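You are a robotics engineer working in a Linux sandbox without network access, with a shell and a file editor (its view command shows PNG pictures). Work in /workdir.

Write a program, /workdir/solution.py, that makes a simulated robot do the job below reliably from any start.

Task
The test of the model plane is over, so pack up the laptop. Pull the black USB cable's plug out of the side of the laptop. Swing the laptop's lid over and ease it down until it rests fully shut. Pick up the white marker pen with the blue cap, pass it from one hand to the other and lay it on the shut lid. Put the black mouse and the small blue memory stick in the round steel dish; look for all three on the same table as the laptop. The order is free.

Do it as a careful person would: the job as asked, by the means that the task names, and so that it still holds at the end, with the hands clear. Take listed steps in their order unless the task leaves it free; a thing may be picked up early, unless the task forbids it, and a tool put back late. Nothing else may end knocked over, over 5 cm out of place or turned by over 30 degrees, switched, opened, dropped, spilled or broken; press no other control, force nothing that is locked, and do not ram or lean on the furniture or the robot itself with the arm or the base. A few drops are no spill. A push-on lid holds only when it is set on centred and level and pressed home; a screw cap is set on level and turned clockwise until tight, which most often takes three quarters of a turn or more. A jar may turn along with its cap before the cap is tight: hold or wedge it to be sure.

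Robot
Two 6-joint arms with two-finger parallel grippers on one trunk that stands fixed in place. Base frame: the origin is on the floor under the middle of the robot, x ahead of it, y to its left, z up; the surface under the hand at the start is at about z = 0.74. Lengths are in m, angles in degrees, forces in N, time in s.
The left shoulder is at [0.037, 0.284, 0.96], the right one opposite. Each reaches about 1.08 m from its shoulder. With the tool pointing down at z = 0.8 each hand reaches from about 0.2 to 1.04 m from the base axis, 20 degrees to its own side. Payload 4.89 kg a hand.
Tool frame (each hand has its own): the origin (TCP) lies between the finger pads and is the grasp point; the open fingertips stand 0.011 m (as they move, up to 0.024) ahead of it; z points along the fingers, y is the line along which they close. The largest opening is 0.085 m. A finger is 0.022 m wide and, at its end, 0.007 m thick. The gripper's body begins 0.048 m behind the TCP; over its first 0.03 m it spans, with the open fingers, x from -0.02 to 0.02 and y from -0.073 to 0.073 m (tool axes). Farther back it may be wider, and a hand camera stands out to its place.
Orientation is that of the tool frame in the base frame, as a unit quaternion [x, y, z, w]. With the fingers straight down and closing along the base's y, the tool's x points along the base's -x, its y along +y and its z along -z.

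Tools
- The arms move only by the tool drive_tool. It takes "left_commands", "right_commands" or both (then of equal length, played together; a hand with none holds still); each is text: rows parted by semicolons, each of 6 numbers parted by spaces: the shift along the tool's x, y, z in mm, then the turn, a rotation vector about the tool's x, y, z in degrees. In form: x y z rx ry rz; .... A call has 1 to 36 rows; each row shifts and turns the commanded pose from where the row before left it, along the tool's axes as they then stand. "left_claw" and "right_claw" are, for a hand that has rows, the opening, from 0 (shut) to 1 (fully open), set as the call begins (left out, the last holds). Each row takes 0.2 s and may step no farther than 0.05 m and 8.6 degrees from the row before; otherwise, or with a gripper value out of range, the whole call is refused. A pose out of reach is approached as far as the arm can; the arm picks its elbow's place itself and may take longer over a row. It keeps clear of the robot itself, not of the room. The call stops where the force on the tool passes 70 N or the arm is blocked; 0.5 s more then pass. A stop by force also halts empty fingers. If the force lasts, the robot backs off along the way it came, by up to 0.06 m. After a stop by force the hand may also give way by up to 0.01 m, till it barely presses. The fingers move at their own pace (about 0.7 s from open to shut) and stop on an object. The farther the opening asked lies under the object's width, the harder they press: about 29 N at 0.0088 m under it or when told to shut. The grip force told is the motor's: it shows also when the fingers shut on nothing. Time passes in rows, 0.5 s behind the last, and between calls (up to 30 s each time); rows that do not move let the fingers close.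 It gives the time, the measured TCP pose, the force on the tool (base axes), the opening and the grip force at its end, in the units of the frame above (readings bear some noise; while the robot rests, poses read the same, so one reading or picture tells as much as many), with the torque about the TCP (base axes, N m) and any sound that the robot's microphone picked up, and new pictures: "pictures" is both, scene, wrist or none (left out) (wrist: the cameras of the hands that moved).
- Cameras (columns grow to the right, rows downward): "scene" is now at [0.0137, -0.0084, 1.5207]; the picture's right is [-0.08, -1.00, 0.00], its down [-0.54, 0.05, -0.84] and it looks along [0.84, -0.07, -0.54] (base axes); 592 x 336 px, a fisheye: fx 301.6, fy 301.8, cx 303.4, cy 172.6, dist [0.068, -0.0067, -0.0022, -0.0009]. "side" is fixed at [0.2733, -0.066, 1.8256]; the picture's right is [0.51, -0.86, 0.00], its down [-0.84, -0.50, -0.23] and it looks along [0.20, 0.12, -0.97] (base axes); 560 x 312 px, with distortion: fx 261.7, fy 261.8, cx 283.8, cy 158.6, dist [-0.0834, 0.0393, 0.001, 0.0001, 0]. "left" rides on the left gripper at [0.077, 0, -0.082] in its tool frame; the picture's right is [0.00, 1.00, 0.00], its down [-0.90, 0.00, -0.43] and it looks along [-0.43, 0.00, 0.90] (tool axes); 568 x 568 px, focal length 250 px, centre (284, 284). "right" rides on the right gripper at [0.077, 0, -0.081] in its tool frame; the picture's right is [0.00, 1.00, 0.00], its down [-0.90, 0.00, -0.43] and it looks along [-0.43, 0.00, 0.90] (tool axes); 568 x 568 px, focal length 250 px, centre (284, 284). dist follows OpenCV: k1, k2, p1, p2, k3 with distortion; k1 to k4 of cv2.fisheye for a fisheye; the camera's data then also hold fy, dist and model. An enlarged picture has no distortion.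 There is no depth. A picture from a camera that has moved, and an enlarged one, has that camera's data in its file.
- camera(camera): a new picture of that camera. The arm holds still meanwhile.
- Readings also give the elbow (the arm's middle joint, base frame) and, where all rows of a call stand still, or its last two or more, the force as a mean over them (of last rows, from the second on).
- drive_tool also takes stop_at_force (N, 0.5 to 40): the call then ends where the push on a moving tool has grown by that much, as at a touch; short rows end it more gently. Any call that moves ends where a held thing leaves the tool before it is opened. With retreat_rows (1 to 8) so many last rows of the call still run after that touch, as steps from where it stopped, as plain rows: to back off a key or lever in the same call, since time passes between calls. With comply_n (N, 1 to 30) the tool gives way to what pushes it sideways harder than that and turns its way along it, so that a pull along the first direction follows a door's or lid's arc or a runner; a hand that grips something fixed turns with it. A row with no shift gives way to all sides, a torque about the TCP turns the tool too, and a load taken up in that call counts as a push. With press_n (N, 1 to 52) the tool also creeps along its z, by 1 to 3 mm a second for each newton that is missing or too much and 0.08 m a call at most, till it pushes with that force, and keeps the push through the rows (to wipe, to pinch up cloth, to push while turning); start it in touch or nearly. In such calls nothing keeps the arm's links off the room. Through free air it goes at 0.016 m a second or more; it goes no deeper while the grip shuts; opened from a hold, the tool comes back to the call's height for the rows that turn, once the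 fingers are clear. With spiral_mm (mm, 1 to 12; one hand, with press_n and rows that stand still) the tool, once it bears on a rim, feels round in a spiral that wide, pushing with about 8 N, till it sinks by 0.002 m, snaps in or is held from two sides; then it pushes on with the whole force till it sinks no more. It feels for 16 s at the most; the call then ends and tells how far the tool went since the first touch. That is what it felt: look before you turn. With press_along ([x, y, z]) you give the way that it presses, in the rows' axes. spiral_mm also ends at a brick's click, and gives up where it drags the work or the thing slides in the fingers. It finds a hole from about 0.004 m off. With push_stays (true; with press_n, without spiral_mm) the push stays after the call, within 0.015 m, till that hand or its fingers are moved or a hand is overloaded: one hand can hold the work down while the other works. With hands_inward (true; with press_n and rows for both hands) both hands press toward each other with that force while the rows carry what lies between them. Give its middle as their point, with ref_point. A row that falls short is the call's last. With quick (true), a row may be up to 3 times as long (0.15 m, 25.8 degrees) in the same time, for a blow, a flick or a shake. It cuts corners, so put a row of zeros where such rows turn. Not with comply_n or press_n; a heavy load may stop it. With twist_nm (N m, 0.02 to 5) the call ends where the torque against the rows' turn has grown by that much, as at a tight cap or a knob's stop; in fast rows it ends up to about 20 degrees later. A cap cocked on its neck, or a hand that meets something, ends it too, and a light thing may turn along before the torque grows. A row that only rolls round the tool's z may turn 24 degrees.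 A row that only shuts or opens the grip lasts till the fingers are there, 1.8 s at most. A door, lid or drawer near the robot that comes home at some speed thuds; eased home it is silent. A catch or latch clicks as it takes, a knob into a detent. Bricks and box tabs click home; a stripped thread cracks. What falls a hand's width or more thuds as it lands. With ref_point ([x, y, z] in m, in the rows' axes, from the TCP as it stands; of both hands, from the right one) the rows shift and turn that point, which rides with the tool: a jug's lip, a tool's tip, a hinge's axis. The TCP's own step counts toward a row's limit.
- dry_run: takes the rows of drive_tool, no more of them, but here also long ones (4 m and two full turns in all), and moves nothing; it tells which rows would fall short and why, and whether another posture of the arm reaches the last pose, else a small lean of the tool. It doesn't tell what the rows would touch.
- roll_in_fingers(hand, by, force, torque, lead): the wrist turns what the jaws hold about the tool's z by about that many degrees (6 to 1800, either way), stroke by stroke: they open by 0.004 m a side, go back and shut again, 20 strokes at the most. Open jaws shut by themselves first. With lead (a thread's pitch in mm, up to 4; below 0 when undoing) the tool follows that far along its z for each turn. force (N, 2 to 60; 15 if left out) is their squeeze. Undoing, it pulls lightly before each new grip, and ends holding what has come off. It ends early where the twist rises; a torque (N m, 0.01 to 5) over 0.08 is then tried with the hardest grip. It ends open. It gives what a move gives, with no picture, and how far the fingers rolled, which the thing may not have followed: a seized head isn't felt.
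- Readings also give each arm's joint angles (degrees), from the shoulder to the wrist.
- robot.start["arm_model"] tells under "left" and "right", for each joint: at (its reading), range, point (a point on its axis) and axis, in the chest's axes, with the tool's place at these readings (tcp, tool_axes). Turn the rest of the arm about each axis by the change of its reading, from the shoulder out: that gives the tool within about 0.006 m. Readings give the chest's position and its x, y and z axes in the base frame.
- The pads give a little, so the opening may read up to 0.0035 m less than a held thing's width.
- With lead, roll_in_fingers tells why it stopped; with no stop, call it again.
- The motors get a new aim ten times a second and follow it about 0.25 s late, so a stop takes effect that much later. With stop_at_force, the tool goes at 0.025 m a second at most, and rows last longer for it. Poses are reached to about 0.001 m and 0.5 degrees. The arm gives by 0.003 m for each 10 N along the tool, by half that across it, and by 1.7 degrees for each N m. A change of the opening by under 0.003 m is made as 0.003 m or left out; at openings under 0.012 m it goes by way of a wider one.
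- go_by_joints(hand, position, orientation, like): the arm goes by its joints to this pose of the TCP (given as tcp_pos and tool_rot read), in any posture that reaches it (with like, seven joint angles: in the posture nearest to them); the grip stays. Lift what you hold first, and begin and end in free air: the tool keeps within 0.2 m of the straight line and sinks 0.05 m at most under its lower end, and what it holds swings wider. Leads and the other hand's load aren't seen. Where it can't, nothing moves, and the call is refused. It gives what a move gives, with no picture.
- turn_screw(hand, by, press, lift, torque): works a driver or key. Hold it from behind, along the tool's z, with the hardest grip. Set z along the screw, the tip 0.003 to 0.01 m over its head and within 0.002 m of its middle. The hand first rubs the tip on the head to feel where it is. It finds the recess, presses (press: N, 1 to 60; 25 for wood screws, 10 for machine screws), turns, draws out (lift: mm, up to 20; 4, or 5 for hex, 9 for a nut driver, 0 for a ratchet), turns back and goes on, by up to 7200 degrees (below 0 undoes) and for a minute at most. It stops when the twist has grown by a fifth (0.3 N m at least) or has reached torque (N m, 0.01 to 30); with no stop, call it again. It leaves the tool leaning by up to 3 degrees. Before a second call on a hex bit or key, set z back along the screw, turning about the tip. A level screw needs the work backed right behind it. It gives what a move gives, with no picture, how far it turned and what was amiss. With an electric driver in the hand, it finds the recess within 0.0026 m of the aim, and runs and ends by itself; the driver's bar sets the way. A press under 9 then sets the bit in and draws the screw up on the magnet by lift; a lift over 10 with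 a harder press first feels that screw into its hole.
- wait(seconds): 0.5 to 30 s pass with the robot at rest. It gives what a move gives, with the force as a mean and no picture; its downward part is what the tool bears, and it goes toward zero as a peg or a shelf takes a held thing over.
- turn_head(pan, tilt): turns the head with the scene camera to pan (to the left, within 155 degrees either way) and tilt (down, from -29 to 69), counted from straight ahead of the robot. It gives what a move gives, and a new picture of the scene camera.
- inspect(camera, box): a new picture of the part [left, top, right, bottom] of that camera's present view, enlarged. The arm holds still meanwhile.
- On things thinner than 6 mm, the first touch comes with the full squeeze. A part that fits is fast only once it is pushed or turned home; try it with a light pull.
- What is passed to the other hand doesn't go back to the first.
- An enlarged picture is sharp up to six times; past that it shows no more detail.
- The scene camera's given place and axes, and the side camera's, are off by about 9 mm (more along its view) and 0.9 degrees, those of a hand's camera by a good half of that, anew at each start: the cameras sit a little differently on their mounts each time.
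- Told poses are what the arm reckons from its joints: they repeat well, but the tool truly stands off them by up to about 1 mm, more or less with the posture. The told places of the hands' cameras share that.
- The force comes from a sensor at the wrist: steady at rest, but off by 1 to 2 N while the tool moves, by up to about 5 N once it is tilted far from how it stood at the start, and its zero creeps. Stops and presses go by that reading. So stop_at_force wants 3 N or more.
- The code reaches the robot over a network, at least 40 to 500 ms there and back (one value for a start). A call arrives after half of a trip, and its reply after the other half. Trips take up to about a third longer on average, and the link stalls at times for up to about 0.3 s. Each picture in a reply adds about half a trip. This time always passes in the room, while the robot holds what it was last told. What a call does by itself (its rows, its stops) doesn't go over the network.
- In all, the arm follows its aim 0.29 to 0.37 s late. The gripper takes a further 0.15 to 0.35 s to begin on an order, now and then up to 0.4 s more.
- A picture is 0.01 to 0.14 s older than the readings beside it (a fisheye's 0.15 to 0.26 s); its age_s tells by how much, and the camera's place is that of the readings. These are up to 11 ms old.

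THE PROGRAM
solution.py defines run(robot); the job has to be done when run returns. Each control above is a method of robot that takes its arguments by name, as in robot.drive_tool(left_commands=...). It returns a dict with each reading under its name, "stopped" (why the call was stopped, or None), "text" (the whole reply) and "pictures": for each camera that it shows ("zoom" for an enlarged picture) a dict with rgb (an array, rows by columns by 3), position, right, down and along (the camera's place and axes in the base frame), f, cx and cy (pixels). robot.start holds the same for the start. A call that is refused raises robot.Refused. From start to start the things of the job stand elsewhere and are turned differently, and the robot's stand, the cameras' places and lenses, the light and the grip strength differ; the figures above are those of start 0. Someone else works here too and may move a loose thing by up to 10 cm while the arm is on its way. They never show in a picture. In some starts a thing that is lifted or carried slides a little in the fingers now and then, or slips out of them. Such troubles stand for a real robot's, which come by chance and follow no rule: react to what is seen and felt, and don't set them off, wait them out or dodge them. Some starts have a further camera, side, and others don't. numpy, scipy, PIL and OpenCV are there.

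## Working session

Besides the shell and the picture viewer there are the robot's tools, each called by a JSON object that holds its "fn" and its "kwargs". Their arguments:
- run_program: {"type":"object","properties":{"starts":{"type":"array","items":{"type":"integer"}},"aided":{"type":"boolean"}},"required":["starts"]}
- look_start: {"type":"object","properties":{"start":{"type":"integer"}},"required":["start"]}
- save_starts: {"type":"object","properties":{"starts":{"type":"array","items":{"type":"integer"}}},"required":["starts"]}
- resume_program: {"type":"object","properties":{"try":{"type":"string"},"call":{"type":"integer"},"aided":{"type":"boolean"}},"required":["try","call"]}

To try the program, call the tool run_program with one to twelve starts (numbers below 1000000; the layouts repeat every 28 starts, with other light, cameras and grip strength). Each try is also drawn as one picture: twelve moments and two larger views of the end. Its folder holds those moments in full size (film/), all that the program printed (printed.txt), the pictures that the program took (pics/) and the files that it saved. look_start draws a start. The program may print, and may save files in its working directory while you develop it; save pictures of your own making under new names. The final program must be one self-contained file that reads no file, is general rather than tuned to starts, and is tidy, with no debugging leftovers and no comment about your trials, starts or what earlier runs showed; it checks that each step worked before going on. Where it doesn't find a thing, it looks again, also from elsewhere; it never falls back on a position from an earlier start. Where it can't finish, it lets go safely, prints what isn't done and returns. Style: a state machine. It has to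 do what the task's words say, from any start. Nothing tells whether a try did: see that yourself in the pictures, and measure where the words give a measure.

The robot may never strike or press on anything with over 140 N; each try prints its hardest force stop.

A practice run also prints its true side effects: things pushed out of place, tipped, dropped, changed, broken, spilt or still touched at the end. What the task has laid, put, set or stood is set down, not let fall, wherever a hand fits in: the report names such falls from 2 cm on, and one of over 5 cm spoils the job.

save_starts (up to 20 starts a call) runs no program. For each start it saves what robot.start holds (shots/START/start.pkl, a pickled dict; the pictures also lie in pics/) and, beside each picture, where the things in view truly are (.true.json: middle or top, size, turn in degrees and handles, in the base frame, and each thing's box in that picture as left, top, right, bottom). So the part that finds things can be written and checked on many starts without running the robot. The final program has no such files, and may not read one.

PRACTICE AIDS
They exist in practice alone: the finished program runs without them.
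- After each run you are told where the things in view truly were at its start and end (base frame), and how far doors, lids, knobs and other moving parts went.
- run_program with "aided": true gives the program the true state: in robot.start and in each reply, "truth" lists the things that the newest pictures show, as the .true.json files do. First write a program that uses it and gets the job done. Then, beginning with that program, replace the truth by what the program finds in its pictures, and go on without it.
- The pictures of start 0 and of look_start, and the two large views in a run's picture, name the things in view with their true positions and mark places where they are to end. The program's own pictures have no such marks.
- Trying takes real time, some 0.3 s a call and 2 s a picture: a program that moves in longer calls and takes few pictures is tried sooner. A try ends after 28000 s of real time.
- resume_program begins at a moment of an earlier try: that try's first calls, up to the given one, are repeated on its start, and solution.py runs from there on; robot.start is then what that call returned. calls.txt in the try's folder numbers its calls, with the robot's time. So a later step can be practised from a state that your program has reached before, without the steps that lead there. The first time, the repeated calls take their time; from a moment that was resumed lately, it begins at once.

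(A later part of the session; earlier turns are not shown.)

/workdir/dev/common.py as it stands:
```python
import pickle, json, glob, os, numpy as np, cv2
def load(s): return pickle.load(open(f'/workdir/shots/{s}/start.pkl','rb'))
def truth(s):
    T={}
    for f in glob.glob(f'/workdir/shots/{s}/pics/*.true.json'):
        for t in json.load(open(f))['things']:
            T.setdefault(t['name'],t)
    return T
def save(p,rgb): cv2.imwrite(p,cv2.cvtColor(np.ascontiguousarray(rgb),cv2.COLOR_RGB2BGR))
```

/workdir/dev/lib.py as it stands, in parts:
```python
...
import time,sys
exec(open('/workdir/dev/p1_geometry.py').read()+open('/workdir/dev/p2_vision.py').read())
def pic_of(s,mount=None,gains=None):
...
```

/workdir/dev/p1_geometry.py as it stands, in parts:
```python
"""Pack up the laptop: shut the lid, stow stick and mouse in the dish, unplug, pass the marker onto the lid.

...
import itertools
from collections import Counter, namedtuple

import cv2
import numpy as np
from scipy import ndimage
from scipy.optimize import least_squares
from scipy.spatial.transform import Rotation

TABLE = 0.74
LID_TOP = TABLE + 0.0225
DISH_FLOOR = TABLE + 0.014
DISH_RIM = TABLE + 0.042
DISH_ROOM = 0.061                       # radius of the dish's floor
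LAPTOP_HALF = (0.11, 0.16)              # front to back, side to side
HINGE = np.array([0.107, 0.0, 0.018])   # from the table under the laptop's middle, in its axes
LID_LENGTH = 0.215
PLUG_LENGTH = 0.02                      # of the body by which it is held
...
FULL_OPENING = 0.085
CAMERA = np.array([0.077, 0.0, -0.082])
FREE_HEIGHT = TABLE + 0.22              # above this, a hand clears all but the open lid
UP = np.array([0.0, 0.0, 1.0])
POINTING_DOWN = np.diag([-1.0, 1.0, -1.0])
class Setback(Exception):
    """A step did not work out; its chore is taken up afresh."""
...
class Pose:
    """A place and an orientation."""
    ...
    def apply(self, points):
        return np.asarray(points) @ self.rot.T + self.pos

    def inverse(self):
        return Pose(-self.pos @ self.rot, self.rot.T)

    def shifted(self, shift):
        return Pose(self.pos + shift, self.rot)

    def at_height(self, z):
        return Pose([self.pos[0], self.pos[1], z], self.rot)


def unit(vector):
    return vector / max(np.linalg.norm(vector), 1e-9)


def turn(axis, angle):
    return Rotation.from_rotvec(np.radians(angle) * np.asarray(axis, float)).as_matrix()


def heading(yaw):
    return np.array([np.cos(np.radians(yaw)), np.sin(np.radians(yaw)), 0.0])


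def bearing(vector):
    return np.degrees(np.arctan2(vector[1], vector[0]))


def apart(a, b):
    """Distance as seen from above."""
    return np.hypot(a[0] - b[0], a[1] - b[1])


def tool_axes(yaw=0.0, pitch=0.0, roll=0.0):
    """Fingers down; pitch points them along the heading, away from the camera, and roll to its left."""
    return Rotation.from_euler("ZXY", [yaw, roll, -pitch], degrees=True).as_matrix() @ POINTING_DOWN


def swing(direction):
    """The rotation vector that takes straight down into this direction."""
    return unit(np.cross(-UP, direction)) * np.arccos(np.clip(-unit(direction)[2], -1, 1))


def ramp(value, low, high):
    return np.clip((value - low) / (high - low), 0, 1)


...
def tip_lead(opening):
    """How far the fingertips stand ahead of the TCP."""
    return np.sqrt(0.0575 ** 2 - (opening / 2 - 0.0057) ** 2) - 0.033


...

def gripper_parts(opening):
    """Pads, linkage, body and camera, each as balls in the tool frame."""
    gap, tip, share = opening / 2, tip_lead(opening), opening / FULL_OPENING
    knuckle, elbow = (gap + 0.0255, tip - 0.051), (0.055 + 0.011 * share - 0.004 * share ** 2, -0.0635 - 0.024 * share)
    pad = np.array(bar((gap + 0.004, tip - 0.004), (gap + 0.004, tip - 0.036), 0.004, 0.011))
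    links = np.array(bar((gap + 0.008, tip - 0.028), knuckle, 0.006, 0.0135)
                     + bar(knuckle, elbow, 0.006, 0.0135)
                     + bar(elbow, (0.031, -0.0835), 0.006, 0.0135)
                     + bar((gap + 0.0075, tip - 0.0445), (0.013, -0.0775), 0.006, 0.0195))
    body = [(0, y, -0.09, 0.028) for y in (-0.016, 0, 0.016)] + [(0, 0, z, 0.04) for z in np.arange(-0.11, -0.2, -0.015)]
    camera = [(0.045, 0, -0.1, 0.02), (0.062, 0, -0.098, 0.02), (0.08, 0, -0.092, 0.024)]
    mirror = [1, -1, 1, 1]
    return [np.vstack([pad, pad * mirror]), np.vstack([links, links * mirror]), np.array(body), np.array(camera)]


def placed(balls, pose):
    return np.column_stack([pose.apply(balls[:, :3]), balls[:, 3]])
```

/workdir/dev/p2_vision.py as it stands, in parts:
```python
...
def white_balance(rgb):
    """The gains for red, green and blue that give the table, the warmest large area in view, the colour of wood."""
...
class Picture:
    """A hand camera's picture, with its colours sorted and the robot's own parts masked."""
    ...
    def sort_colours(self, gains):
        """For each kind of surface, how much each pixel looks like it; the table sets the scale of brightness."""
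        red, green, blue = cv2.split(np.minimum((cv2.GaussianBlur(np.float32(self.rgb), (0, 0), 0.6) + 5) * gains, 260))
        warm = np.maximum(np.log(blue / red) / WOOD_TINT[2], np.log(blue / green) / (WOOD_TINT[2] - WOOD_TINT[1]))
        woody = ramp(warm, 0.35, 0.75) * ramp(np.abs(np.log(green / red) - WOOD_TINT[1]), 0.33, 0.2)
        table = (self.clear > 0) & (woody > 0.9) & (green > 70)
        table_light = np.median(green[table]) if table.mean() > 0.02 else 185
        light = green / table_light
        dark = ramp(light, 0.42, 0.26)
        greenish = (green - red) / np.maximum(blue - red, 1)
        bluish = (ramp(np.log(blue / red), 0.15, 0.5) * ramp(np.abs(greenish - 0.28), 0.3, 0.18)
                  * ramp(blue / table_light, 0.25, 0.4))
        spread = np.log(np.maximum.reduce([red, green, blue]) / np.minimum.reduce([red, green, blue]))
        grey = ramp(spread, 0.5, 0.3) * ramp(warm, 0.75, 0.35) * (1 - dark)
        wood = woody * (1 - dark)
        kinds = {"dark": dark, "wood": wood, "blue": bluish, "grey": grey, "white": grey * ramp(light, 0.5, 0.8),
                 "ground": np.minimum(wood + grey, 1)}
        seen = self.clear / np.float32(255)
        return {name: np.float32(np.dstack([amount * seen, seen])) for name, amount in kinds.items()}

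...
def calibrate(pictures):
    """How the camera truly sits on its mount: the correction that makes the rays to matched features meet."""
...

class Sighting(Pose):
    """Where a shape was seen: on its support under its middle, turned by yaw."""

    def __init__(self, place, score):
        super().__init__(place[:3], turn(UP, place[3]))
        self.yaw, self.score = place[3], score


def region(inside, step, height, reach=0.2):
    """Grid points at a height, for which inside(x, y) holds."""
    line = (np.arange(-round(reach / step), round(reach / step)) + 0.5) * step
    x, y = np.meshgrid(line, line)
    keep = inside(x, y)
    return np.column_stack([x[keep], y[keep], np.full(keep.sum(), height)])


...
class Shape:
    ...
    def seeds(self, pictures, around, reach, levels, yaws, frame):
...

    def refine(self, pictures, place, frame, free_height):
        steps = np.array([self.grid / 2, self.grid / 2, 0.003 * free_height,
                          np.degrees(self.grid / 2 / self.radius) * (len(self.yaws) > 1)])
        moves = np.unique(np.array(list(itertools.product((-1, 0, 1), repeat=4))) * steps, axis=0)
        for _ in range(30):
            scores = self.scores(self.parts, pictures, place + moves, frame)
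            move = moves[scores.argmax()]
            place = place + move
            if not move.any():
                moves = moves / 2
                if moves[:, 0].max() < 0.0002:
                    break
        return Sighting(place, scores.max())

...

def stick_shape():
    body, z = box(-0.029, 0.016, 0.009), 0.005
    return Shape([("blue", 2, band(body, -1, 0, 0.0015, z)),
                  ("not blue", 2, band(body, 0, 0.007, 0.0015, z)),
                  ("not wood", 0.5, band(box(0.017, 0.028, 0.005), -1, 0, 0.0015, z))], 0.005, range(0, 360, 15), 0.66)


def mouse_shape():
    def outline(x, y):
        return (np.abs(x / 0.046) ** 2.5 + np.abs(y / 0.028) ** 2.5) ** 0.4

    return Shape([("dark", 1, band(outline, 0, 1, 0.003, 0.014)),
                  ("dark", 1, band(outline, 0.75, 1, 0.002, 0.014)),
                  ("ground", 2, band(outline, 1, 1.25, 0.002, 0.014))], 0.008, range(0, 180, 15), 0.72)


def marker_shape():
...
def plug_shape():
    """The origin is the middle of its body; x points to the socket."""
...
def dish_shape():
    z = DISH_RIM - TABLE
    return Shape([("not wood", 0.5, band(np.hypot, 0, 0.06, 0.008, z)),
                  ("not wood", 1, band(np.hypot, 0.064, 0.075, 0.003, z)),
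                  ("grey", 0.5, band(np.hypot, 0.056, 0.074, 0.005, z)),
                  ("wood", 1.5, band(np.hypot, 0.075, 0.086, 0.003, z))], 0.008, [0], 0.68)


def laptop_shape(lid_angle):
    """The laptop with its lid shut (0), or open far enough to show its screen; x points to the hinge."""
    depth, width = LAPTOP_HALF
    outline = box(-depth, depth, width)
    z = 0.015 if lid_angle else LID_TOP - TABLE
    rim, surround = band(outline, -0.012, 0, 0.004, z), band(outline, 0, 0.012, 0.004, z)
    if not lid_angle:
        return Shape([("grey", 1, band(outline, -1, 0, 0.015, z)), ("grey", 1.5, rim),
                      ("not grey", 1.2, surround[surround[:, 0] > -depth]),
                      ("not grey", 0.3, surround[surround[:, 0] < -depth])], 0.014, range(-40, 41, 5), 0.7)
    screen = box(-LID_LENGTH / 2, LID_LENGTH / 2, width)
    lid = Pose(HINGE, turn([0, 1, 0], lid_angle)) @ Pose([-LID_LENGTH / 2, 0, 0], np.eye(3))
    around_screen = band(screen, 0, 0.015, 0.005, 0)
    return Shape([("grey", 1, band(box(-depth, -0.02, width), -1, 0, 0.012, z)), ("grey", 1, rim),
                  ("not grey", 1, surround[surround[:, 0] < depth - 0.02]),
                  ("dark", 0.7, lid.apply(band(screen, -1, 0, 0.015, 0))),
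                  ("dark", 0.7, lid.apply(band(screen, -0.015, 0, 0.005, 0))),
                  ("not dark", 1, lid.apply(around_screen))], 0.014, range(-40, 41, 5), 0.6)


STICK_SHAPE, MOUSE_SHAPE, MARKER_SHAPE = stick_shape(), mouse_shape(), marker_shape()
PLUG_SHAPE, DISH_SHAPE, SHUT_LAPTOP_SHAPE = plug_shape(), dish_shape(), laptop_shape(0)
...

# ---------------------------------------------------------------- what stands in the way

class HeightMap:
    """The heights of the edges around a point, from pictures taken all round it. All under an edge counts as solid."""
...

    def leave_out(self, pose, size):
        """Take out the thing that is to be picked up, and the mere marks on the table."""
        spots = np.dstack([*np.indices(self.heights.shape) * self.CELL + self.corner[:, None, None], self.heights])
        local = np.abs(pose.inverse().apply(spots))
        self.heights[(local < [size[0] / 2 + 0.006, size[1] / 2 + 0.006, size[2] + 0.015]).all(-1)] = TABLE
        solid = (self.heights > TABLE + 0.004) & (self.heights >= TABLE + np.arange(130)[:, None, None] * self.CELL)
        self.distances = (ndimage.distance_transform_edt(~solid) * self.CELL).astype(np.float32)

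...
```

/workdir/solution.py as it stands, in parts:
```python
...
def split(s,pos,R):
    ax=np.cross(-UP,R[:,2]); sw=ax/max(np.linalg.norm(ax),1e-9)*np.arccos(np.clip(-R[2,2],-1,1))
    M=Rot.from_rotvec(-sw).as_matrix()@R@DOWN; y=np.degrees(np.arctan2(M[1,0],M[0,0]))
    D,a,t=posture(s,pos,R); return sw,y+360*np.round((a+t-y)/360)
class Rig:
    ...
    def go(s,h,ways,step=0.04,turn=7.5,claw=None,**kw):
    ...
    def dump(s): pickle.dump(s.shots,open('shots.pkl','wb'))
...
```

View /workdir/dev/v/e26.png

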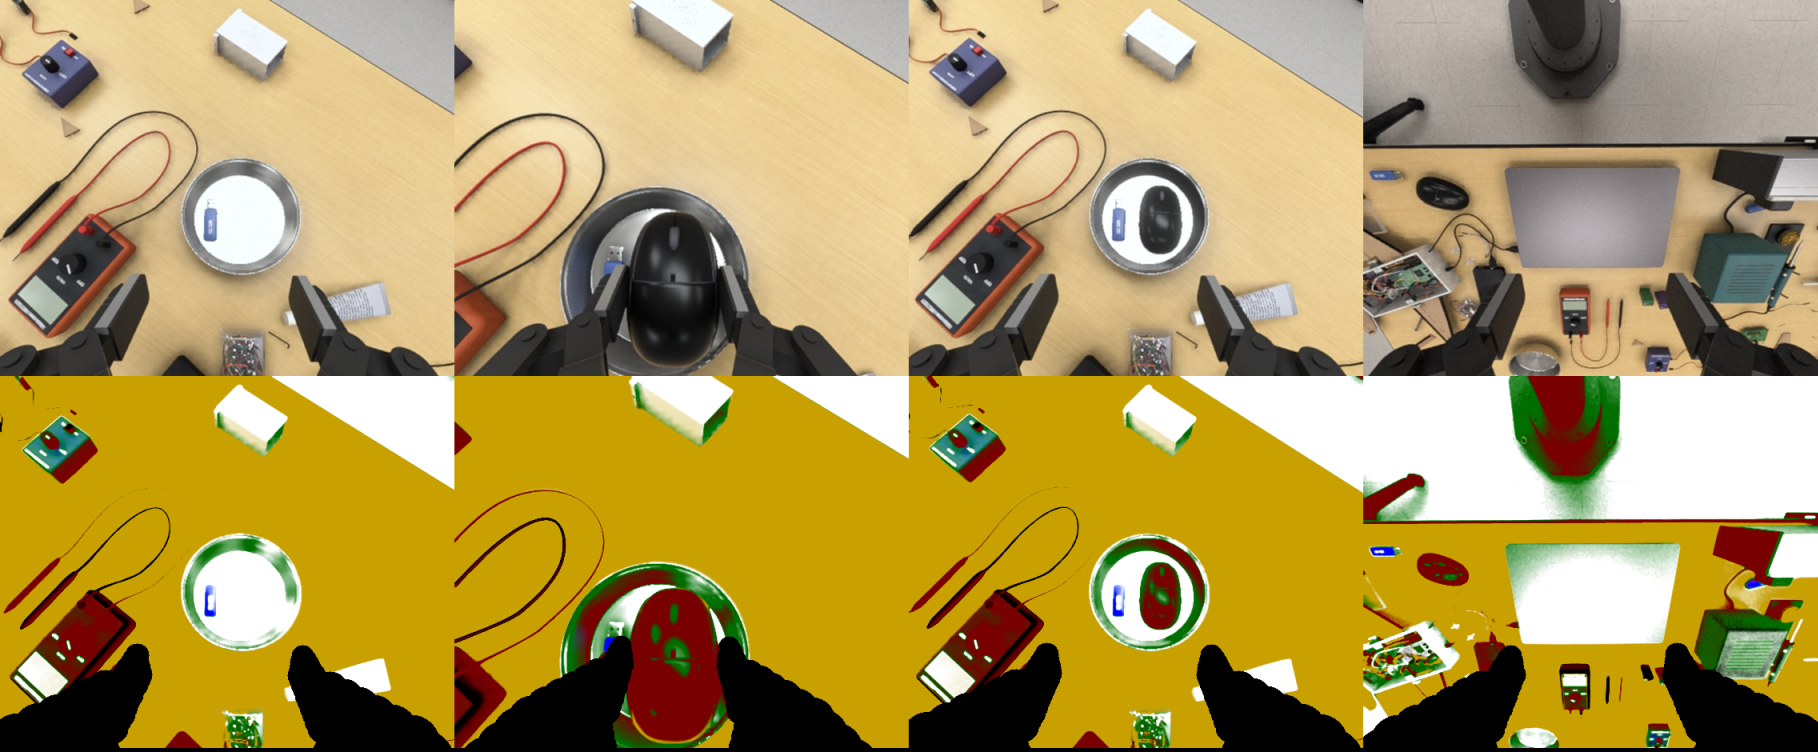

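```bash
cd /workdir; df -h . | tail -1; du -sh runs/*; ls runs/005_start8 runs/005_start8/pics | head -30; head -c 900 runs/005_start8/calls.txt; echo; cd dev; python3 - <<'E'
from common import *
for s in (0,5,17,31):
    d=load(s); print(d['chest position'],d['chest axes'],[j['point'] for j in d['arm_model']['left']['joints']][:3] if 'joints' in d['arm_model']['left'] else d['arm_model']['left'])
print([k for k in d])
E
```

```text
/dev/vda        252G  1.8G   80G   3% /
6.4M	runs/003_start10
39M	runs/004_start10
55M	runs/005_start26
56M	runs/005_start8
runs/005_start8:
calls.txt
film
film.png
fix_left.npy
fix_right.npy
pics
printed.txt
shots.pkl
solution.py

runs/005_start8/pics:
000_left.json
000_left.png
000_right.json
000_right.png
000_scene.json
000_scene.png
000_side.json
000_side.png
009_left.json
009_left.png
011_left.json
011_left.png
014_left.json
014_left.png
016_left.json
016_left.png
019_left.json
019_left.png
1 2.1 s drive_tool
2 5.5 s drive_tool
3 12.9 s drive_tool
4 16.2 s drive_tool
5 18.8 s drive_tool
6 19.3 s camera
7 22.9 s drive_tool
8 23.4 s camera
9 26.1 s drive_tool
10 26.6 s camera
11 29.2 s drive_tool
12 29.8 s camera
13 32.0 s drive_tool
14 32.5 s camera
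15 34.6 s drive_tool
16 35.2 s camera
17 37.8 s drive_tool
18 38.4 s camera
19 41.2 s drive_tool
20 41.7 s camera
21 45.3 s drive_tool
22 48.6 s drive_tool
23 49.3 s camera
24 51.9 s drive_tool
25 52.5 s camera
26 55.0 s drive_tool
27 55.5 s camera
28 57.8 s drive_tool
29 58.4 s camera
30 60.5 s drive_tool
31 61.0 s camera
32 63.7 s drive_tool
33 64.2 s camera
34 67.1 s drive_tool
35 67.8 s camera
36 74.2 s drive_tool
37 74.8 s camera
38 77.0 s drive_tool
39 77.4 s camera
40 79.8 s drive_tool
41 82.0 s drive_tool
42 83.8 s drive_tool
43 84.3 s camera
44 86.0 s drive_tool
45 86.6 s camera
46 88.4 s drive_tool
47 89.0 s camera
48 9
[0.0001, 0.0001, 0.9598] [[1.0, 0.0, 0.0], [0.0, 1.0, 0.0], [0.0, 0.0, 1.0]] {'at': [9.66, 0.01, 0.0, 85.98, 86.0, 90.01, 9.69], 'range': [[-170.0, 170.0], [-95.0, 112.0], [0.0, 0.0], [2.0, 164.0], [-66.0, 273.0], [-170.0, 170.0], [-175.0, 175.0]], 'point': [[0.06, 0.42, 0.0], [0.0369, 0.284, 0.0], [0.0369, 0.284, 0.0], [0.0589, 0.4131, 0.425], [0.4444, 0.3475, 0.4524], [0.4231, 0.2223, 0.4524], [0.5217, 0.2055, 0.3524]], 'axis': [[0.0, 0.0, -1.0], [0.1677, 0.9858, 0.0], [0.0, 0.0, 0.0], [0.1677, 0.9858, 0.0], [-0.1677, -0.9858, 0.0], [0.9858, -0.1677, 0.0001], [-0.0002, -0.0001, 1.0]], 'slides': [False, False, False, False, False, False, False], 'tcp': [0.5217, 0.2055, 0.2104], 'tool_axes': [[-1.0, -0.0006, -0.0002], [-0.0006, 1.0, 0.0001], [0.0002, 0.0001, -1.0]]}
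[-0.0, -0.0001, 0.9601] [[1.0, 0.0, 0.0], [0.0, 1.0, 0.0], [0.0, 0.0, 1.0]] {'at': [10.13, 0.53, 0.0, 84.56, 85.11, 90.01, 10.15], 'range': [[-170.0, 170.0], [-95.0, 112.0], [0.0, 0.0], [2.0, 164.0], [-66.0, 273.0], [-170.0, 170.0], [-175.0, 175.0]], 'point': [[0.06, 0.42, 0.0], [0.0357, 0.2841, 0.0], [0.0357, 0.2841, 0.0], [0.0627, 0.4124, 0.425], [0.4471, 0.3437, 0.4585], [0.4248, 0.2187, 0.4585], [0.5233, 0.2011, 0.3586]], 'axis': [[0.0, 0.0, -1.0], [0.1759, 0.9844, 0.0], [0.0, 0.0, 0.0], [0.1759, 0.9844, 0.0], [-0.1759, -0.9844, 0.0], [0.9844, -0.1759, 0.0004], [-0.0004, -0.0001, 1.0]], 'slides': [False, False, False, False, False, False, False], 'tcp': [0.5233, 0.2011, 0.2165], 'tool_axes': [[-1.0, -0.0003, -0.0004], [-0.0003, 1.0, 0.0001], [0.0004, 0.0001, -1.0]]}
[0.0, 0.0001, 0.96] [[1.0, 0.0, 0.0], [0.0, 1.0, 0.0], [0.0, 0.0, 1.0]] {'at': [6.54, -2.75, 0.0, 85.57, 82.77, 89.98, 6.53], 'range': [[-170.0, 170.0], [-95.0, 112.0], [0.0, 0.0], [2.0, 164.0], [-66.0, 273.0], [-170.0, 170.0], [-175.0, 175.0]], 'point': [[0.06, 0.42, 0.0], [0.0443, 0.2829, 0.0], [0.0443, 0.2829, 0.0], [0.039, 0.4154, 0.4245], [0.4254, 0.371, 0.4735], [0.4109, 0.2449, 0.4735], [0.5102, 0.2334, 0.3734]], 'axis': [[0.0, 0.0, -1.0], [0.114, 0.9935, 0.0], [0.0, 0.0, 0.0], [0.114, 0.9935, 0.0], [-0.114, -0.9935, 0.0], [0.9935, -0.114, -0.001], [0.001, 0.0002, 1.0]], 'slides': [False, False, False, False, False, False, False], 'tcp': [0.51, 0.2334, 0.2313], 'tool_axes': [[-1.0, 0.0002, 0.001], [0.0002, 1.0, -0.0002], [-0.001, -0.0002, -1.0]]}
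[0.0001, -0.0, 0.9598] [[1.0, 0.0, 0.0], [0.0, 1.0, 0.0], [0.0, 0.0, 1.0]] {'at': [2.8, -6.78, 0.0, 100.24, 93.42, 90.01, 2.8], 'range': [[-170.0, 170.0], [-95.0, 112.0], [0.0, 0.0], [2.0, 164.0], [-66.0, 273.0], [-170.0, 170.0], [-175.0, 175.0]], 'point': [[0.06, 0.42, 0.0], [0.0533, 0.2822, 0.0], [0.0533, 0.2822, 0.0], [0.0095, 0.4155, 0.422], [0.4003, 0.3964, 0.3984], [0.3942, 0.2695, 0.3984], [0.494, 0.2647, 0.2984]], 'axis': [[0.0, 0.0, -1.0], [0.0488, 0.9988, 0.0], [0.0, 0.0, 0.0], [0.0488, 0.9988, 0.0], [-0.0488, -0.9988, 0.0], [0.9988, -0.0488, -0.0005], [0.0005, -0.0001, 1.0]], 'slides': [False, False, False, False, False, False, False], 'tcp': [0.4939, 0.2647, 0.1563], 'tool_axes': [[-1.0, -0.0001, 0.0005], [-0.0001, 1.0, 0.0001], [-0.0005, 0.0001, -1.0]]}
['stopped', 'text', 't', 'left_tcp_pos', 'left_tool_rot', 'left_ft_force', 'left_ft_torque', 'left_gripper_width', 'left_grip_force', 'left_joint angles', 'left_elbow', 'right_tcp_pos', 'right_tool_rot', 'right_ft_force', 'right_ft_torque', 'right_gripper_width', 'right_grip_force', 'right_joint angles', 'right_elbow', 'chest position', 'chest axes', 'head pan, tilt', 'pictures', 'arm_model']
```

```bash
cd /workdir/dev; python3 - <<'E'
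s=open('p2_vision.py').read()
a=s.index('    def refine(self'); b=s.index('def stick_shape')
s=s[:a]+'''    def refine(self, pictures, place, frame=BASE):
        """The best place near this one. More than two pictures also tell the height of the support."""
        steps = np.array([self.grid / 2, self.grid / 2, 0.003 * (len(pictures) > 2),
                          np.degrees(self.grid / 2 / self.radius) * (len(self.yaws) > 1)])
        moves = np.unique(np.array(list(itertools.product((-1, 0, 1), repeat=4))) * steps, axis=0)
        for _ in range(30):
            scores = self.scores(self.parts, pictures, place + moves, frame)
            move = moves[scores.argmax()]
            place = place + move
            if not move.any():
                moves = moves / 2
                if moves[:, 0].max() < 0.0002:
                    break
        return Sighting(place[:3], place[3], scores.max())

    def find_all(self, pictures, around, reach, levels=(TABLE,), yaws=None, frame=BASE, leniency=0.0):
        """The sightings within reach of a point, the best first."""
        least = self.least - leniency
        places = self.seeds(pictures, around, reach, levels, self.yaws if yaws is None else yaws, frame)
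        if not len(places):
            return []
        rough = np.concatenate([self.scores(self.sketch, pictures, lot, frame)
                                for lot in np.array_split(places, len(places) // 5000 + 1)])
        sightings = []
        while len(sightings) < 5 and rough.max() > 0.7 * least:
            place = places[rough.argmax()]
            sightings.append(self.refine(pictures, place, frame))
            alike = (np.cos(np.radians(places[:, 3] - place[3])) > 0) | (np.ptp(self.yaws) < 180)
            rough[alike & (apart(places.T, place) < 0.8 * self.radius)] = 0
        return sorted((seen for seen in sightings if seen.score > least), key=lambda seen: -seen.score)

    def find(self, *where, **how):
        return next(iter(self.find_all(*where, **how)), None)


'''+s[b:]
a=s.index('class Sighting'); b=s.index('def region')
s=s[:a]+'''class Sighting(Pose):
    """Where a shape was seen: on its support under its middle, turned by yaw."""

    def __init__(self, pos, yaw, score):
        super().__init__(pos, turn(UP, yaw))
        self.yaw, self.score = yaw, score


'''+s[b:]
s=s.replace("ramp(np.log(blue / red), 0.15, 0.5)","ramp(np.log(blue / red), 0.15, 0.4)")
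s=s.replace("0.008, range(0, 180, 15), 0.72)","0.008, range(0, 180, 15), 0.8)").replace("0.008, [0], 0.68)","0.008, [0], 0.78)")
s=s.replace("0.014, range(-40, 41, 5), 0.7)","0.014, range(-40, 41, 5), 0.8)")
a=s.index('STICK_SHAPE, MOUSE'); b=s.index('# ---------------------------------------------------------------- what stands')
s=s[:a]+'''DISH, SHUT_LAPTOP = dish_shape(), laptop_shape(0)
OPEN_LAPTOPS = {angle: laptop_shape(angle) for angle in (110, 95, 125)}


'''+s[b:]
a=s.index('    def leave_out')
s=s[:a]+'''    def obstacles(self, spared=None, size=None):
        """What stands up from the table; or, with a thing to be spared, what else stands up from its support."""
        heights = self.heights.copy()
        if spared:
            spots = np.dstack([*np.indices(heights.shape) * self.CELL + self.corner[:, None, None], heights])
            within = np.abs(spared.inverse().apply(spots)) < [size[0] / 2 + 0.006, size[1] / 2 + 0.006, size[2] + 0.015]
            heights[within.all(-1) | (heights < spared.pos[2] + 0.004)] = TABLE
        solid = (heights > TABLE + 0.004) & (heights >= TABLE + np.arange(130)[:, None, None] * self.CELL)
        solid[0, 0, 0] = True
        return Terrain(np.float32(ndimage.distance_transform_edt(~solid) * self.CELL), [*self.corner, TABLE], self.CELL)


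class Terrain:
    """Obstacles as a grid of distances."""

    def __init__(self, distances, corner, cell):
        self.distances, self.corner, self.cell = distances.transpose(1, 2, 0), corner, cell

    def room(self, balls):
        """How far the balls stay from the nearest obstacle."""
        cells = np.rint((balls[:, :3] - self.corner) / self.cell).astype(int).clip([-1, -1, 0])
        inside = ((cells >= 0) & (cells < self.distances.shape)).all(1)
        return np.min(self.distances[tuple(cells[inside].T)] - balls[inside, 3], initial=1.0)


class Body:
    """An obstacle made of balls."""

    def __init__(self, balls):
        self.balls = balls

    def room(self, balls):
        return np.min(cdist(balls[:, :3], self.balls[:, :3]) - balls[:, 3:] - self.balls[:, 3])


def crowding(obstacles, parts, margin):
    """By how much the parts, taken together, come nearer to an obstacle than the margin."""
    return sum(max(margin - obstacle.room(balls), 0) for obstacle in obstacles for balls in parts)
'''
open('p2_vision.py','w').write(s)
s=open('p1_geometry.py').read()
s=s.replace('''from collections import Counter, namedtuple
''','''from collections import Counter, namedtuple
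from enum import Enum, auto
from functools import lru_cache
''').replace('''from scipy.spatial.transform''','''from scipy.spatial.distance import cdist
from scipy.spatial.transform''')
s=s.replace('''def unit(vector):''','''BASE = Pose(np.zeros(3), np.eye(3))


def unit(vector):''')
s=s.replace("def gripper_parts(opening):","@lru_cache(maxsize=64)\ndef gripper_parts(opening):")
open('p1_geometry.py','w').write(s)
E
cat > p3_hand.py <<'E'
# ---------------------------------------------------------------- the things and the ways to hold them

class Thing:
    """Something to be picked up: its looks, its length, width and height, and the grips that suit it."""

    def __init__(self, name, shape, size, play, alongs, pitches, rolls=(0,)):
        self.name, self.shape, self.size = name, shape, size
        self.grips = [Grip(self, along, pitch, roll, size[1] + 2 * play * (0.7 if abs(roll) > 10 else 1),
                           4 * abs(abs(along) - abs(alongs[0])) + 0.004 * abs(pitch - pitches[0]) + 0.01 * abs(roll))
                      for along, pitch, roll in itertools.product(alongs, pitches, rolls)]
        radius = size[1] / 2
        self.balls = np.array([(x, 0, radius, radius) for x in np.linspace(-1, 1, 13) * (size[0] / 2 - radius)])


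class Grip(namedtuple("Grip", "thing along pitch roll opening dislike")):
    """Fingers closing across a thing's width, at a place along it."""

    def approach(self):
        return tool_axes(0, 0, self.roll)[:, 2]

    def pose(self):
        """The tool in the thing's frame, with its lowest corner just clear of the support."""
        _, width, height = self.thing.size
        rot = tool_axes(0, self.pitch, self.roll)
        sag = 0.011 * abs(rot[2, 0]) + (width / 2 + 0.007) * abs(rot[2, 1])
        clearance = 0.0004 if abs(self.roll) > 10 else max(0.0015, 0.11 * height)
        depth = (clearance + sag - height / 2) / self.approach()[2]
        tips = self.approach() * depth + [self.along + 0.008 * np.sin(np.radians(self.pitch)), 0, height / 2]
        return Pose(tips - rot[:, 2] * tip_lead(width), rot)


STICK = Thing("memory stick", stick_shape(), (0.058, 0.018, 0.009), 0.007, (0, -0.008, 0.008), (-35, -20, 0), (0, -10, 10))
MOUSE = Thing("mouse", mouse_shape(), (0.092, 0.057, 0.035), 0.009, (0, -0.006, 0.006), (-35, -20, 0))
PLUG = Thing("plug", plug_shape(), (PLUG_LENGTH, 0.016, 0.012), 0.007, (-0.005, -0.007), (0,))
MARKER = Thing("marker", marker_shape(), (0.135, 0.018, 0.018), 0.007, (0.025, -0.025, 0.012, -0.012, 0, 0.04, -0.04),
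               (0, -15, 15, -30, 30), (0, -10, 10, -16, 16, -22, 22))

Load = namedtuple("Load", "grip origin")        # how a thing is held, and a tool pose at which it may be put back
Posture = namedtuple("Posture", "stretch base_turn twist wrist")


# ---------------------------------------------------------------- an arm with its gripper and camera

class Hand:
    ROWS_PER_CALL, TURN_PER_ROW = 36, 7.5
    LEAST_STRETCH, MOST_STRETCH, MOST_TWIST = 0.22, 0.812, 170

    def __init__(self, robot, name, readings):
        self.robot, self.name, self.readings = robot, name, readings
        self.side = 1 if name == "left" else -1
        self.shoulder = np.array([0.06, 0.42 * self.side, 0.96])
        self.rest = Pose([0.45, 0.58 * self.side, 1.12], tool_axes())
        self.gains = white_balance(robot.start["pictures"][name]["rgb"])
        self.aim = self.pose
        self.other = self.mount = self.load = None

    @property
    def pose(self):
        return Pose(self.readings[self.name + "_tcp_pos"], Rotation.from_quat(self.readings[self.name + "_tool_rot"]).as_matrix())

    @property
    def opening(self):
        return self.readings[self.name + "_gripper_width"]

    def holds(self, thing):
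        return 0.5 * thing.size[1] < self.opening < thing.size[1] + 0.006

    # Reach

    def posture(self, pose):
        """How the arm stands at this pose, from the layout of its six joints."""
        wrist = pose.pos - 0.242 * pose.rot[:, 2]
        out = wrist - self.shoulder
        base_turn = bearing(out) + self.side * np.degrees(np.arcsin(0.134 / max(np.hypot(*out[:2]), 0.134)))
        across = heading(base_turn + 90)
        link = unit(np.cross(pose.rot[:, 2], across))
        joints = np.array([wrist, wrist - 0.1 * link, wrist - 0.1 * link + self.side * 0.134 * across])
        return Posture(np.linalg.norm(joints[2] - self.shoulder), base_turn, bearing(-link @ pose.rot),
                       np.column_stack([joints, np.full(3, 0.055)]))

    def overreach(self, pose):
        """By how much the pose is out of reach; 0 if it is not."""
        stretch, _, twist, _ = self.posture(pose)
        return max(stretch - self.MOST_STRETCH, self.LEAST_STRETCH - stretch, (abs(twist) - self.MOST_TWIST) / 200, 0)

    def within_reach(self, pose):
        inward = heading(bearing(self.shoulder - pose.pos))
        for _ in range(60):
            if self.posture(pose).stretch < self.MOST_STRETCH:
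                break
            pose = pose.shifted(0.01 * inward)
        return pose

    def parts(self, pose, opening):
        return [placed(balls, pose) for balls in gripper_parts(round(opening, 3))] + [self.posture(pose).wrist]

    def load_balls(self, pose):
        return placed(self.load.grip.thing.balls, pose @ self.load.grip.pose().inverse())

    # Moves

    def lean_and_yaw(self, pose):
        """An orientation as a swing after a yaw; the yaw is counted the way round that the last joint can go."""
        lean = swing(pose.rot[:, 2])
        yaw = bearing((Rotation.from_rotvec(-lean).as_matrix() @ pose.rot @ POINTING_DOWN)[:, 0])
        posture = self.posture(pose)
        return np.append(lean, yaw + 360 * round((posture.base_turn + posture.twist - yaw) / 360))

    def way(self, start, goal, step):
        """Poses from the start to the goal, none farther from the last than a row may go."""
        first, last = self.lean_and_yaw(start), self.lean_and_yaw(goal)
        angle = np.hypot(1.15 * (last[3] - first[3]), np.degrees(np.linalg.norm(last[:3] - first[:3])))
        count = int(np.ceil(max(1, np.linalg.norm(goal.pos - start.pos) / step, angle / self.TURN_PER_ROW)))
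        return [Pose(pos, Rotation.from_rotvec(turns[:3]).as_matrix() @ tool_axes(turns[3]))
                for pos, turns in zip(np.linspace(start.pos, goal.pos, count + 1), np.linspace(first, last, count + 1))][1:]

    def drive(self, goals, step=0.04, opening=None, **options):
        """Play the rows that lead through the goals. Gives the reason if they were stopped."""
        poses = [self.aim]
        for goal in goals:
            poses += self.way(poses[-1], goal, step)
        shifts = [before.inverse() @ after for before, after in zip(poses, poses[1:])]
        rows = [" ".join(f"{value:.3f}" for value in (*1000 * shift.pos, *np.degrees(Rotation.from_matrix(shift.rot).as_rotvec())))
                for shift in shifts]
        if opening is not None:
            options[self.name + "_claw"] = min(opening / FULL_OPENING, 1.0)
        for first in range(0, len(rows), self.ROWS_PER_CALL):
            options[self.name + "_commands"] = ";".join(rows[first:first + self.ROWS_PER_CALL])
            self.readings.update(self.robot.drive_tool(**options))
            if self.readings["stopped"]:
                break
        miss = poses[-1].inverse() @ self.pose
        if self.readings["stopped"] or np.linalg.norm(miss.pos) > 0.004:
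            self.aim = self.pose
        else:
            self.aim = poses[-1] @ Pose(0.2 * miss.pos, Rotation.from_rotvec(0.2 * Rotation.from_matrix(miss.rot).as_rotvec()).as_matrix())
        if self.load and not self.holds(self.load.grip.thing):
            raise Setback(f"the {self.load.grip.thing.name} slipped out of the {self.name} hand")
        return self.readings["stopped"]

    def move(self, *goals, step=0.04, opening=None, tolerance=0.004):
        """Go through free air."""
        for _ in range(2):
            stopped = self.drive(goals, step, opening)
            if stopped:
                raise Setback(f"the {self.name} hand was stopped: {stopped}")
            if np.linalg.norm(self.pose.pos - goals[-1].pos) < tolerance:
                return
            goals = goals[-1:]
        raise Setback(f"the {self.name} hand fell short of its goal")

    def feel(self, *goals, force=4):
        """Go slowly, up to the first touch. Gives the distance that was left to go."""
        self.drive(goals, 0.003, stop_at_force=force)
        return np.linalg.norm(self.pose.pos - goals[-1].pos)

    def set_opening(self, opening):
        self.readings.update(self.robot.drive_tool(**{self.name + "_commands": "0 0 0 0 0 0",
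                                                      self.name + "_claw": min(opening / FULL_OPENING, 1.0)}))

    def travel(self, goal, opening=None, tolerance=0.004):
        """Go to the goal by way of the free air above everything."""
        height = max(FREE_HEIGHT, goal.pos[2])
        if self.aim.pos[2] < FREE_HEIGHT - 0.03:
            self.move(self.within_reach(self.aim.at_height(FREE_HEIGHT)), tolerance=0.03)
        self.move(self.within_reach(goal.at_height(height)), goal, opening=opening, tolerance=tolerance)

    def park(self):
        if np.linalg.norm(self.aim.pos - self.rest.pos) > 0.02:
            self.travel(self.rest, FULL_OPENING, 0.02)

    def let_go(self, away=UP):
        """Open the fingers a little and draw them off."""
        self.load = None
        self.set_opening(self.opening + 0.009)
        self.move(self.aim.shifted(0.05 * away), step=0.01, tolerance=0.02)

    # Looks

    def look(self):
        data = self.robot.camera(camera=self.name)["pictures"][self.name]
        in_the_way = self.parts(self.pose, self.opening)[:2] + self.other.parts(self.other.pose, self.other.opening)
        return Picture(data, self.gains, self.mount, np.vstack(in_the_way))

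    def viewpoint(self, target, offset, yaw):
        """A pose in reach, with the camera near this offset from the target, that shows it above the fingers."""
        camera = np.array([target[0], target[1], TABLE]) + offset
        for _ in range(60):
            ahead, left, up = unit([target[0], target[1], TABLE] - camera) @ turn(UP, yaw)
            rot = tool_axes(yaw, np.degrees(np.arcsin(ahead)) - 8, np.degrees(np.arctan2(left, -up)))
            pose = Pose(camera - rot @ CAMERA, rot)
            if self.posture(pose).stretch < self.MOST_STRETCH - 0.01:
                break
            camera = camera + 0.01 * heading(bearing(self.shoulder - camera))
        return pose.at_height(max(pose.pos[2], FREE_HEIGHT - 0.01))

    def look_at(self, target, offset=(-0.06, 0, 0.4), yaw=0):
        self.other.park()
        self.travel(self.viewpoint(target, offset, yaw), FULL_OPENING, 0.06)
        return self.look()

    def survey(self, target):
        """A ring of pictures round the target. The first such ring calibrates the camera."""
        pictures = [self.look_at(target, (*0.01 * np.array(spot), 0.33), yaw) for spot, yaw in (
            ((0, -11), 80), ((8, -8), 60), ((-8, -8), 40), ((-11, 0), 20), ((0, 0), 0), ((11, 0), -20),
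            ((-8, 8), -40), ((8, 8), -60), ((0, 11), -80))]
        if self.mount is None:
            self.mount = calibrate(pictures)
        return pictures
E
cat > p4_job.py <<'E'
# ---------------------------------------------------------------- the job

class State(Enum):
    CHOOSE = auto()
    SHUT_LID = auto()
    SCOUT_DISH = auto()
    SEARCH = auto()
    SURVEY = auto()
    GRASP = auto()
    PULL = auto()
    LIFT = auto()
    STOW = auto()
    PASS = auto()
    LAY = auto()
    VERIFY = auto()
    RECOVER = auto()
    REVIEW = auto()
    DONE = auto()


LID = "lid"
CHORES = {LID: "shut the lid", STICK: "put the memory stick in the dish", MOUSE: "put the mouse in the dish",
          PLUG: "pull out the plug", MARKER: "pass the marker and lay it on the lid"}
ATTEMPTS = 7
LOOKOUTS = [(0, -0.3), (0.35, -0.15), (0, 0.3), (0.35, 0.25), (0, 0), (0.25, -0.5), (0.25, 0.55), (0, -0.6), (0, 0.6)]


class Job:
    """A state machine: each state is the method of its name, and gives the next state."""

    def __init__(self, robot):
        readings = dict(robot.start)
        self.refused = robot.Refused
        self.left, self.right = Hand(robot, "left", readings), Hand(robot, "right", readings)
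        self.left.other, self.right.other = self.right, self.left
        self.todo, self.given_up, self.attempts = list(CHORES), [], Counter()
        self.chore = self.hand = self.seen = None       # what is being done, by which hand, and where the thing lies
        self.laptop = self.dish = None
        self.surroundings, self.way_to_dish = [], []    # obstacles round the thing, and between lid and dish
        self.hands, self.last_seen = {}, {}             # for each thing: the hand that deals with it, and its last place
        self.false_leads, self.failed_grips = [], []
        self.marker_passed = False
        self.reviews = self.failed_recoveries = 0

    def run(self):
        state = State.CHOOSE
        while state is not State.DONE:
            try:
                state = getattr(self, state.name.lower())()
            except (Setback, self.refused) as setback:
                print(f"{state.name}: {setback}")
                self.failed_recoveries += state is State.RECOVER
                state = State.RECOVER if self.failed_recoveries < 6 else State.DONE
        undone = [CHORES[chore] for chore in self.given_up + self.todo]
        print("Not done: " + "; ".join(undone) + "." if undone else "The laptop is packed up.")

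    # States that steer

    def choose(self):
        if not self.todo or LID in self.given_up:
            return State.REVIEW
        self.chore = self.todo[0]
        self.attempts[self.chore] += 1
        if self.attempts[self.chore] > ATTEMPTS:
            self.given_up.append(self.todo.pop(0))
            return State.CHOOSE
        if self.chore is LID:
            return State.SHUT_LID
        return State.SCOUT_DISH if self.chore in (STICK, MOUSE) and not self.dish else State.SEARCH

    def verify(self):
        if not self.is_done(self.chore):
            raise Setback(f"the pictures do not confirm the chore '{CHORES[self.chore]}'")
        self.todo.remove(self.chore)
        return State.CHOOSE

    def recover(self):
        """Draw empty fingers off, put back what is still held, and start the chore afresh."""
        for hand in sorted((self.left, self.right), key=lambda hand: hand.load is not None):
            hand.aim = hand.pose
            if hand.load:
                self.last_seen[hand.load.grip.thing] = hand.pose.pos
                hand.set_opening(0)
                if hand.holds(hand.load.grip.thing):
                    self.put_back(hand)
                hand.load = None
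            if hand.pose.pos[2] < FREE_HEIGHT - 0.03:
                hand.let_go(unit(UP - hand.pose.rot[:, 2]))
            hand.park()
        return State.CHOOSE

    def review(self):
        """Look over what has been done once more, take up what no longer holds, and draw the hands clear."""
        self.reviews += 1
        if self.reviews <= 3 and LID not in self.given_up:
            self.todo = [chore for chore in CHORES if chore not in self.given_up and not self.is_done(chore)]
            if self.todo:
                return State.CHOOSE
        self.left.park()
        self.right.park()
        return State.DONE

    # States that do the work

    def shut_lid(self):
        """Reach behind the lid with shut fingers, swing it over, and feel it come to rest."""
        self.laptop, lid_angle = self.find_laptop()
        hand = self.hand_at(self.laptop.pos)

        def fingers_on_lid(angle):
            tips = turn([0, 1, 0], angle) @ [0.02 - LID_LENGTH, 0, 0.005] + [0.011 * min(1, angle / 10), 0, 0]
            return self.laptop @ Pose(HINGE + tips + tip_lead(0) * UP, tool_axes())

        sweep = [fingers_on_lid(angle) for angle in (*range(lid_angle + 20, 12, -4), 12, 9, 7, 5, 4)]
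        hand.other.park()
        hand.move(hand.aim.at_height(max(hand.aim.pos[2], 1.08)), sweep[0].at_height(1.08), opening=0)
        hand.move(*sweep, tolerance=0.01)
        hand.feel(sweep[-1].shifted(-0.025 * UP), force=6)
        gap = hand.pose.pos[2] - tip_lead(0) - LID_TOP
        hand.move(hand.aim.shifted(0.05 * UP), step=0.02)
        if abs(gap) > 0.003:
            raise Setback(f"the fingers came to rest {1000 * gap:.0f} mm above a shut lid's height")
        return State.VERIFY

    def scout_dish(self):
        """Find the dish, and what stands between it and the laptop."""
        for picture, spot in self.look_around(self.last_seen.get(DISH)):
            dish = DISH.find([picture], spot, 0.28)
            if dish:
                middle = (dish.pos + self.laptop.pos) / 2
                self.way_to_dish = [HeightMap(self.hand_at(dish.pos - [0, 0.1, 0]).survey(middle), middle).obstacles()]
                self.dish, self.last_seen[DISH] = dish, dish.pos
                return State.SEARCH
        raise Setback("the dish is nowhere to be seen")

    def search(self):
        """Look for the thing from one lookout after another, till a sighting is convincing."""
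        thing, leads = self.chore, []

        def promise(seen):
            return seen.score - 0.1 * sum(apart(seen.pos, pos) < 0.03 for chore, pos in self.false_leads if chore is thing)

        if thing is PLUG:
            self.laptop = self.shut_laptop() or self.laptop
        for picture, spot in self.look_around(self.last_seen.get(thing)):
            leads += self.sightings(thing, [picture], spot, 0.28)
            if leads and max(map(promise, leads)) > thing.shape.least + 0.08:
                break
        if thing in self.hands and self.is_done(thing) and thing is not MARKER:
            return State.VERIFY
        if not leads:
            raise Setback(f"the {thing.name} is nowhere to be seen")
        self.seen = max(leads, key=promise)
        self.hand = self.hands.get(thing) or self.hand_at(self.seen.pos)
        return State.SURVEY

    def survey(self):
        """Measure where the thing lies and what stands round it."""
        thing, lead = self.chore, self.seen.pos
        pictures = self.hand.survey(lead)
        sightings = self.sightings(thing, pictures, lead, 0.12)
        if not sightings:
            self.false_leads.append((thing, lead))
            raise Setback(f"a closer look shows no {thing.name}")
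        best = sightings[0]
        support = self.support_at(best.pos)
        self.seen = Sighting(best.at_height(best.pos[2] if best.pos[2] > support + 0.006 else support).pos, best.yaw, best.score)
        self.surroundings = [HeightMap(pictures, lead).obstacles(self.seen, thing.size)]
        self.hands[thing], self.last_seen[thing] = self.hand, best.pos
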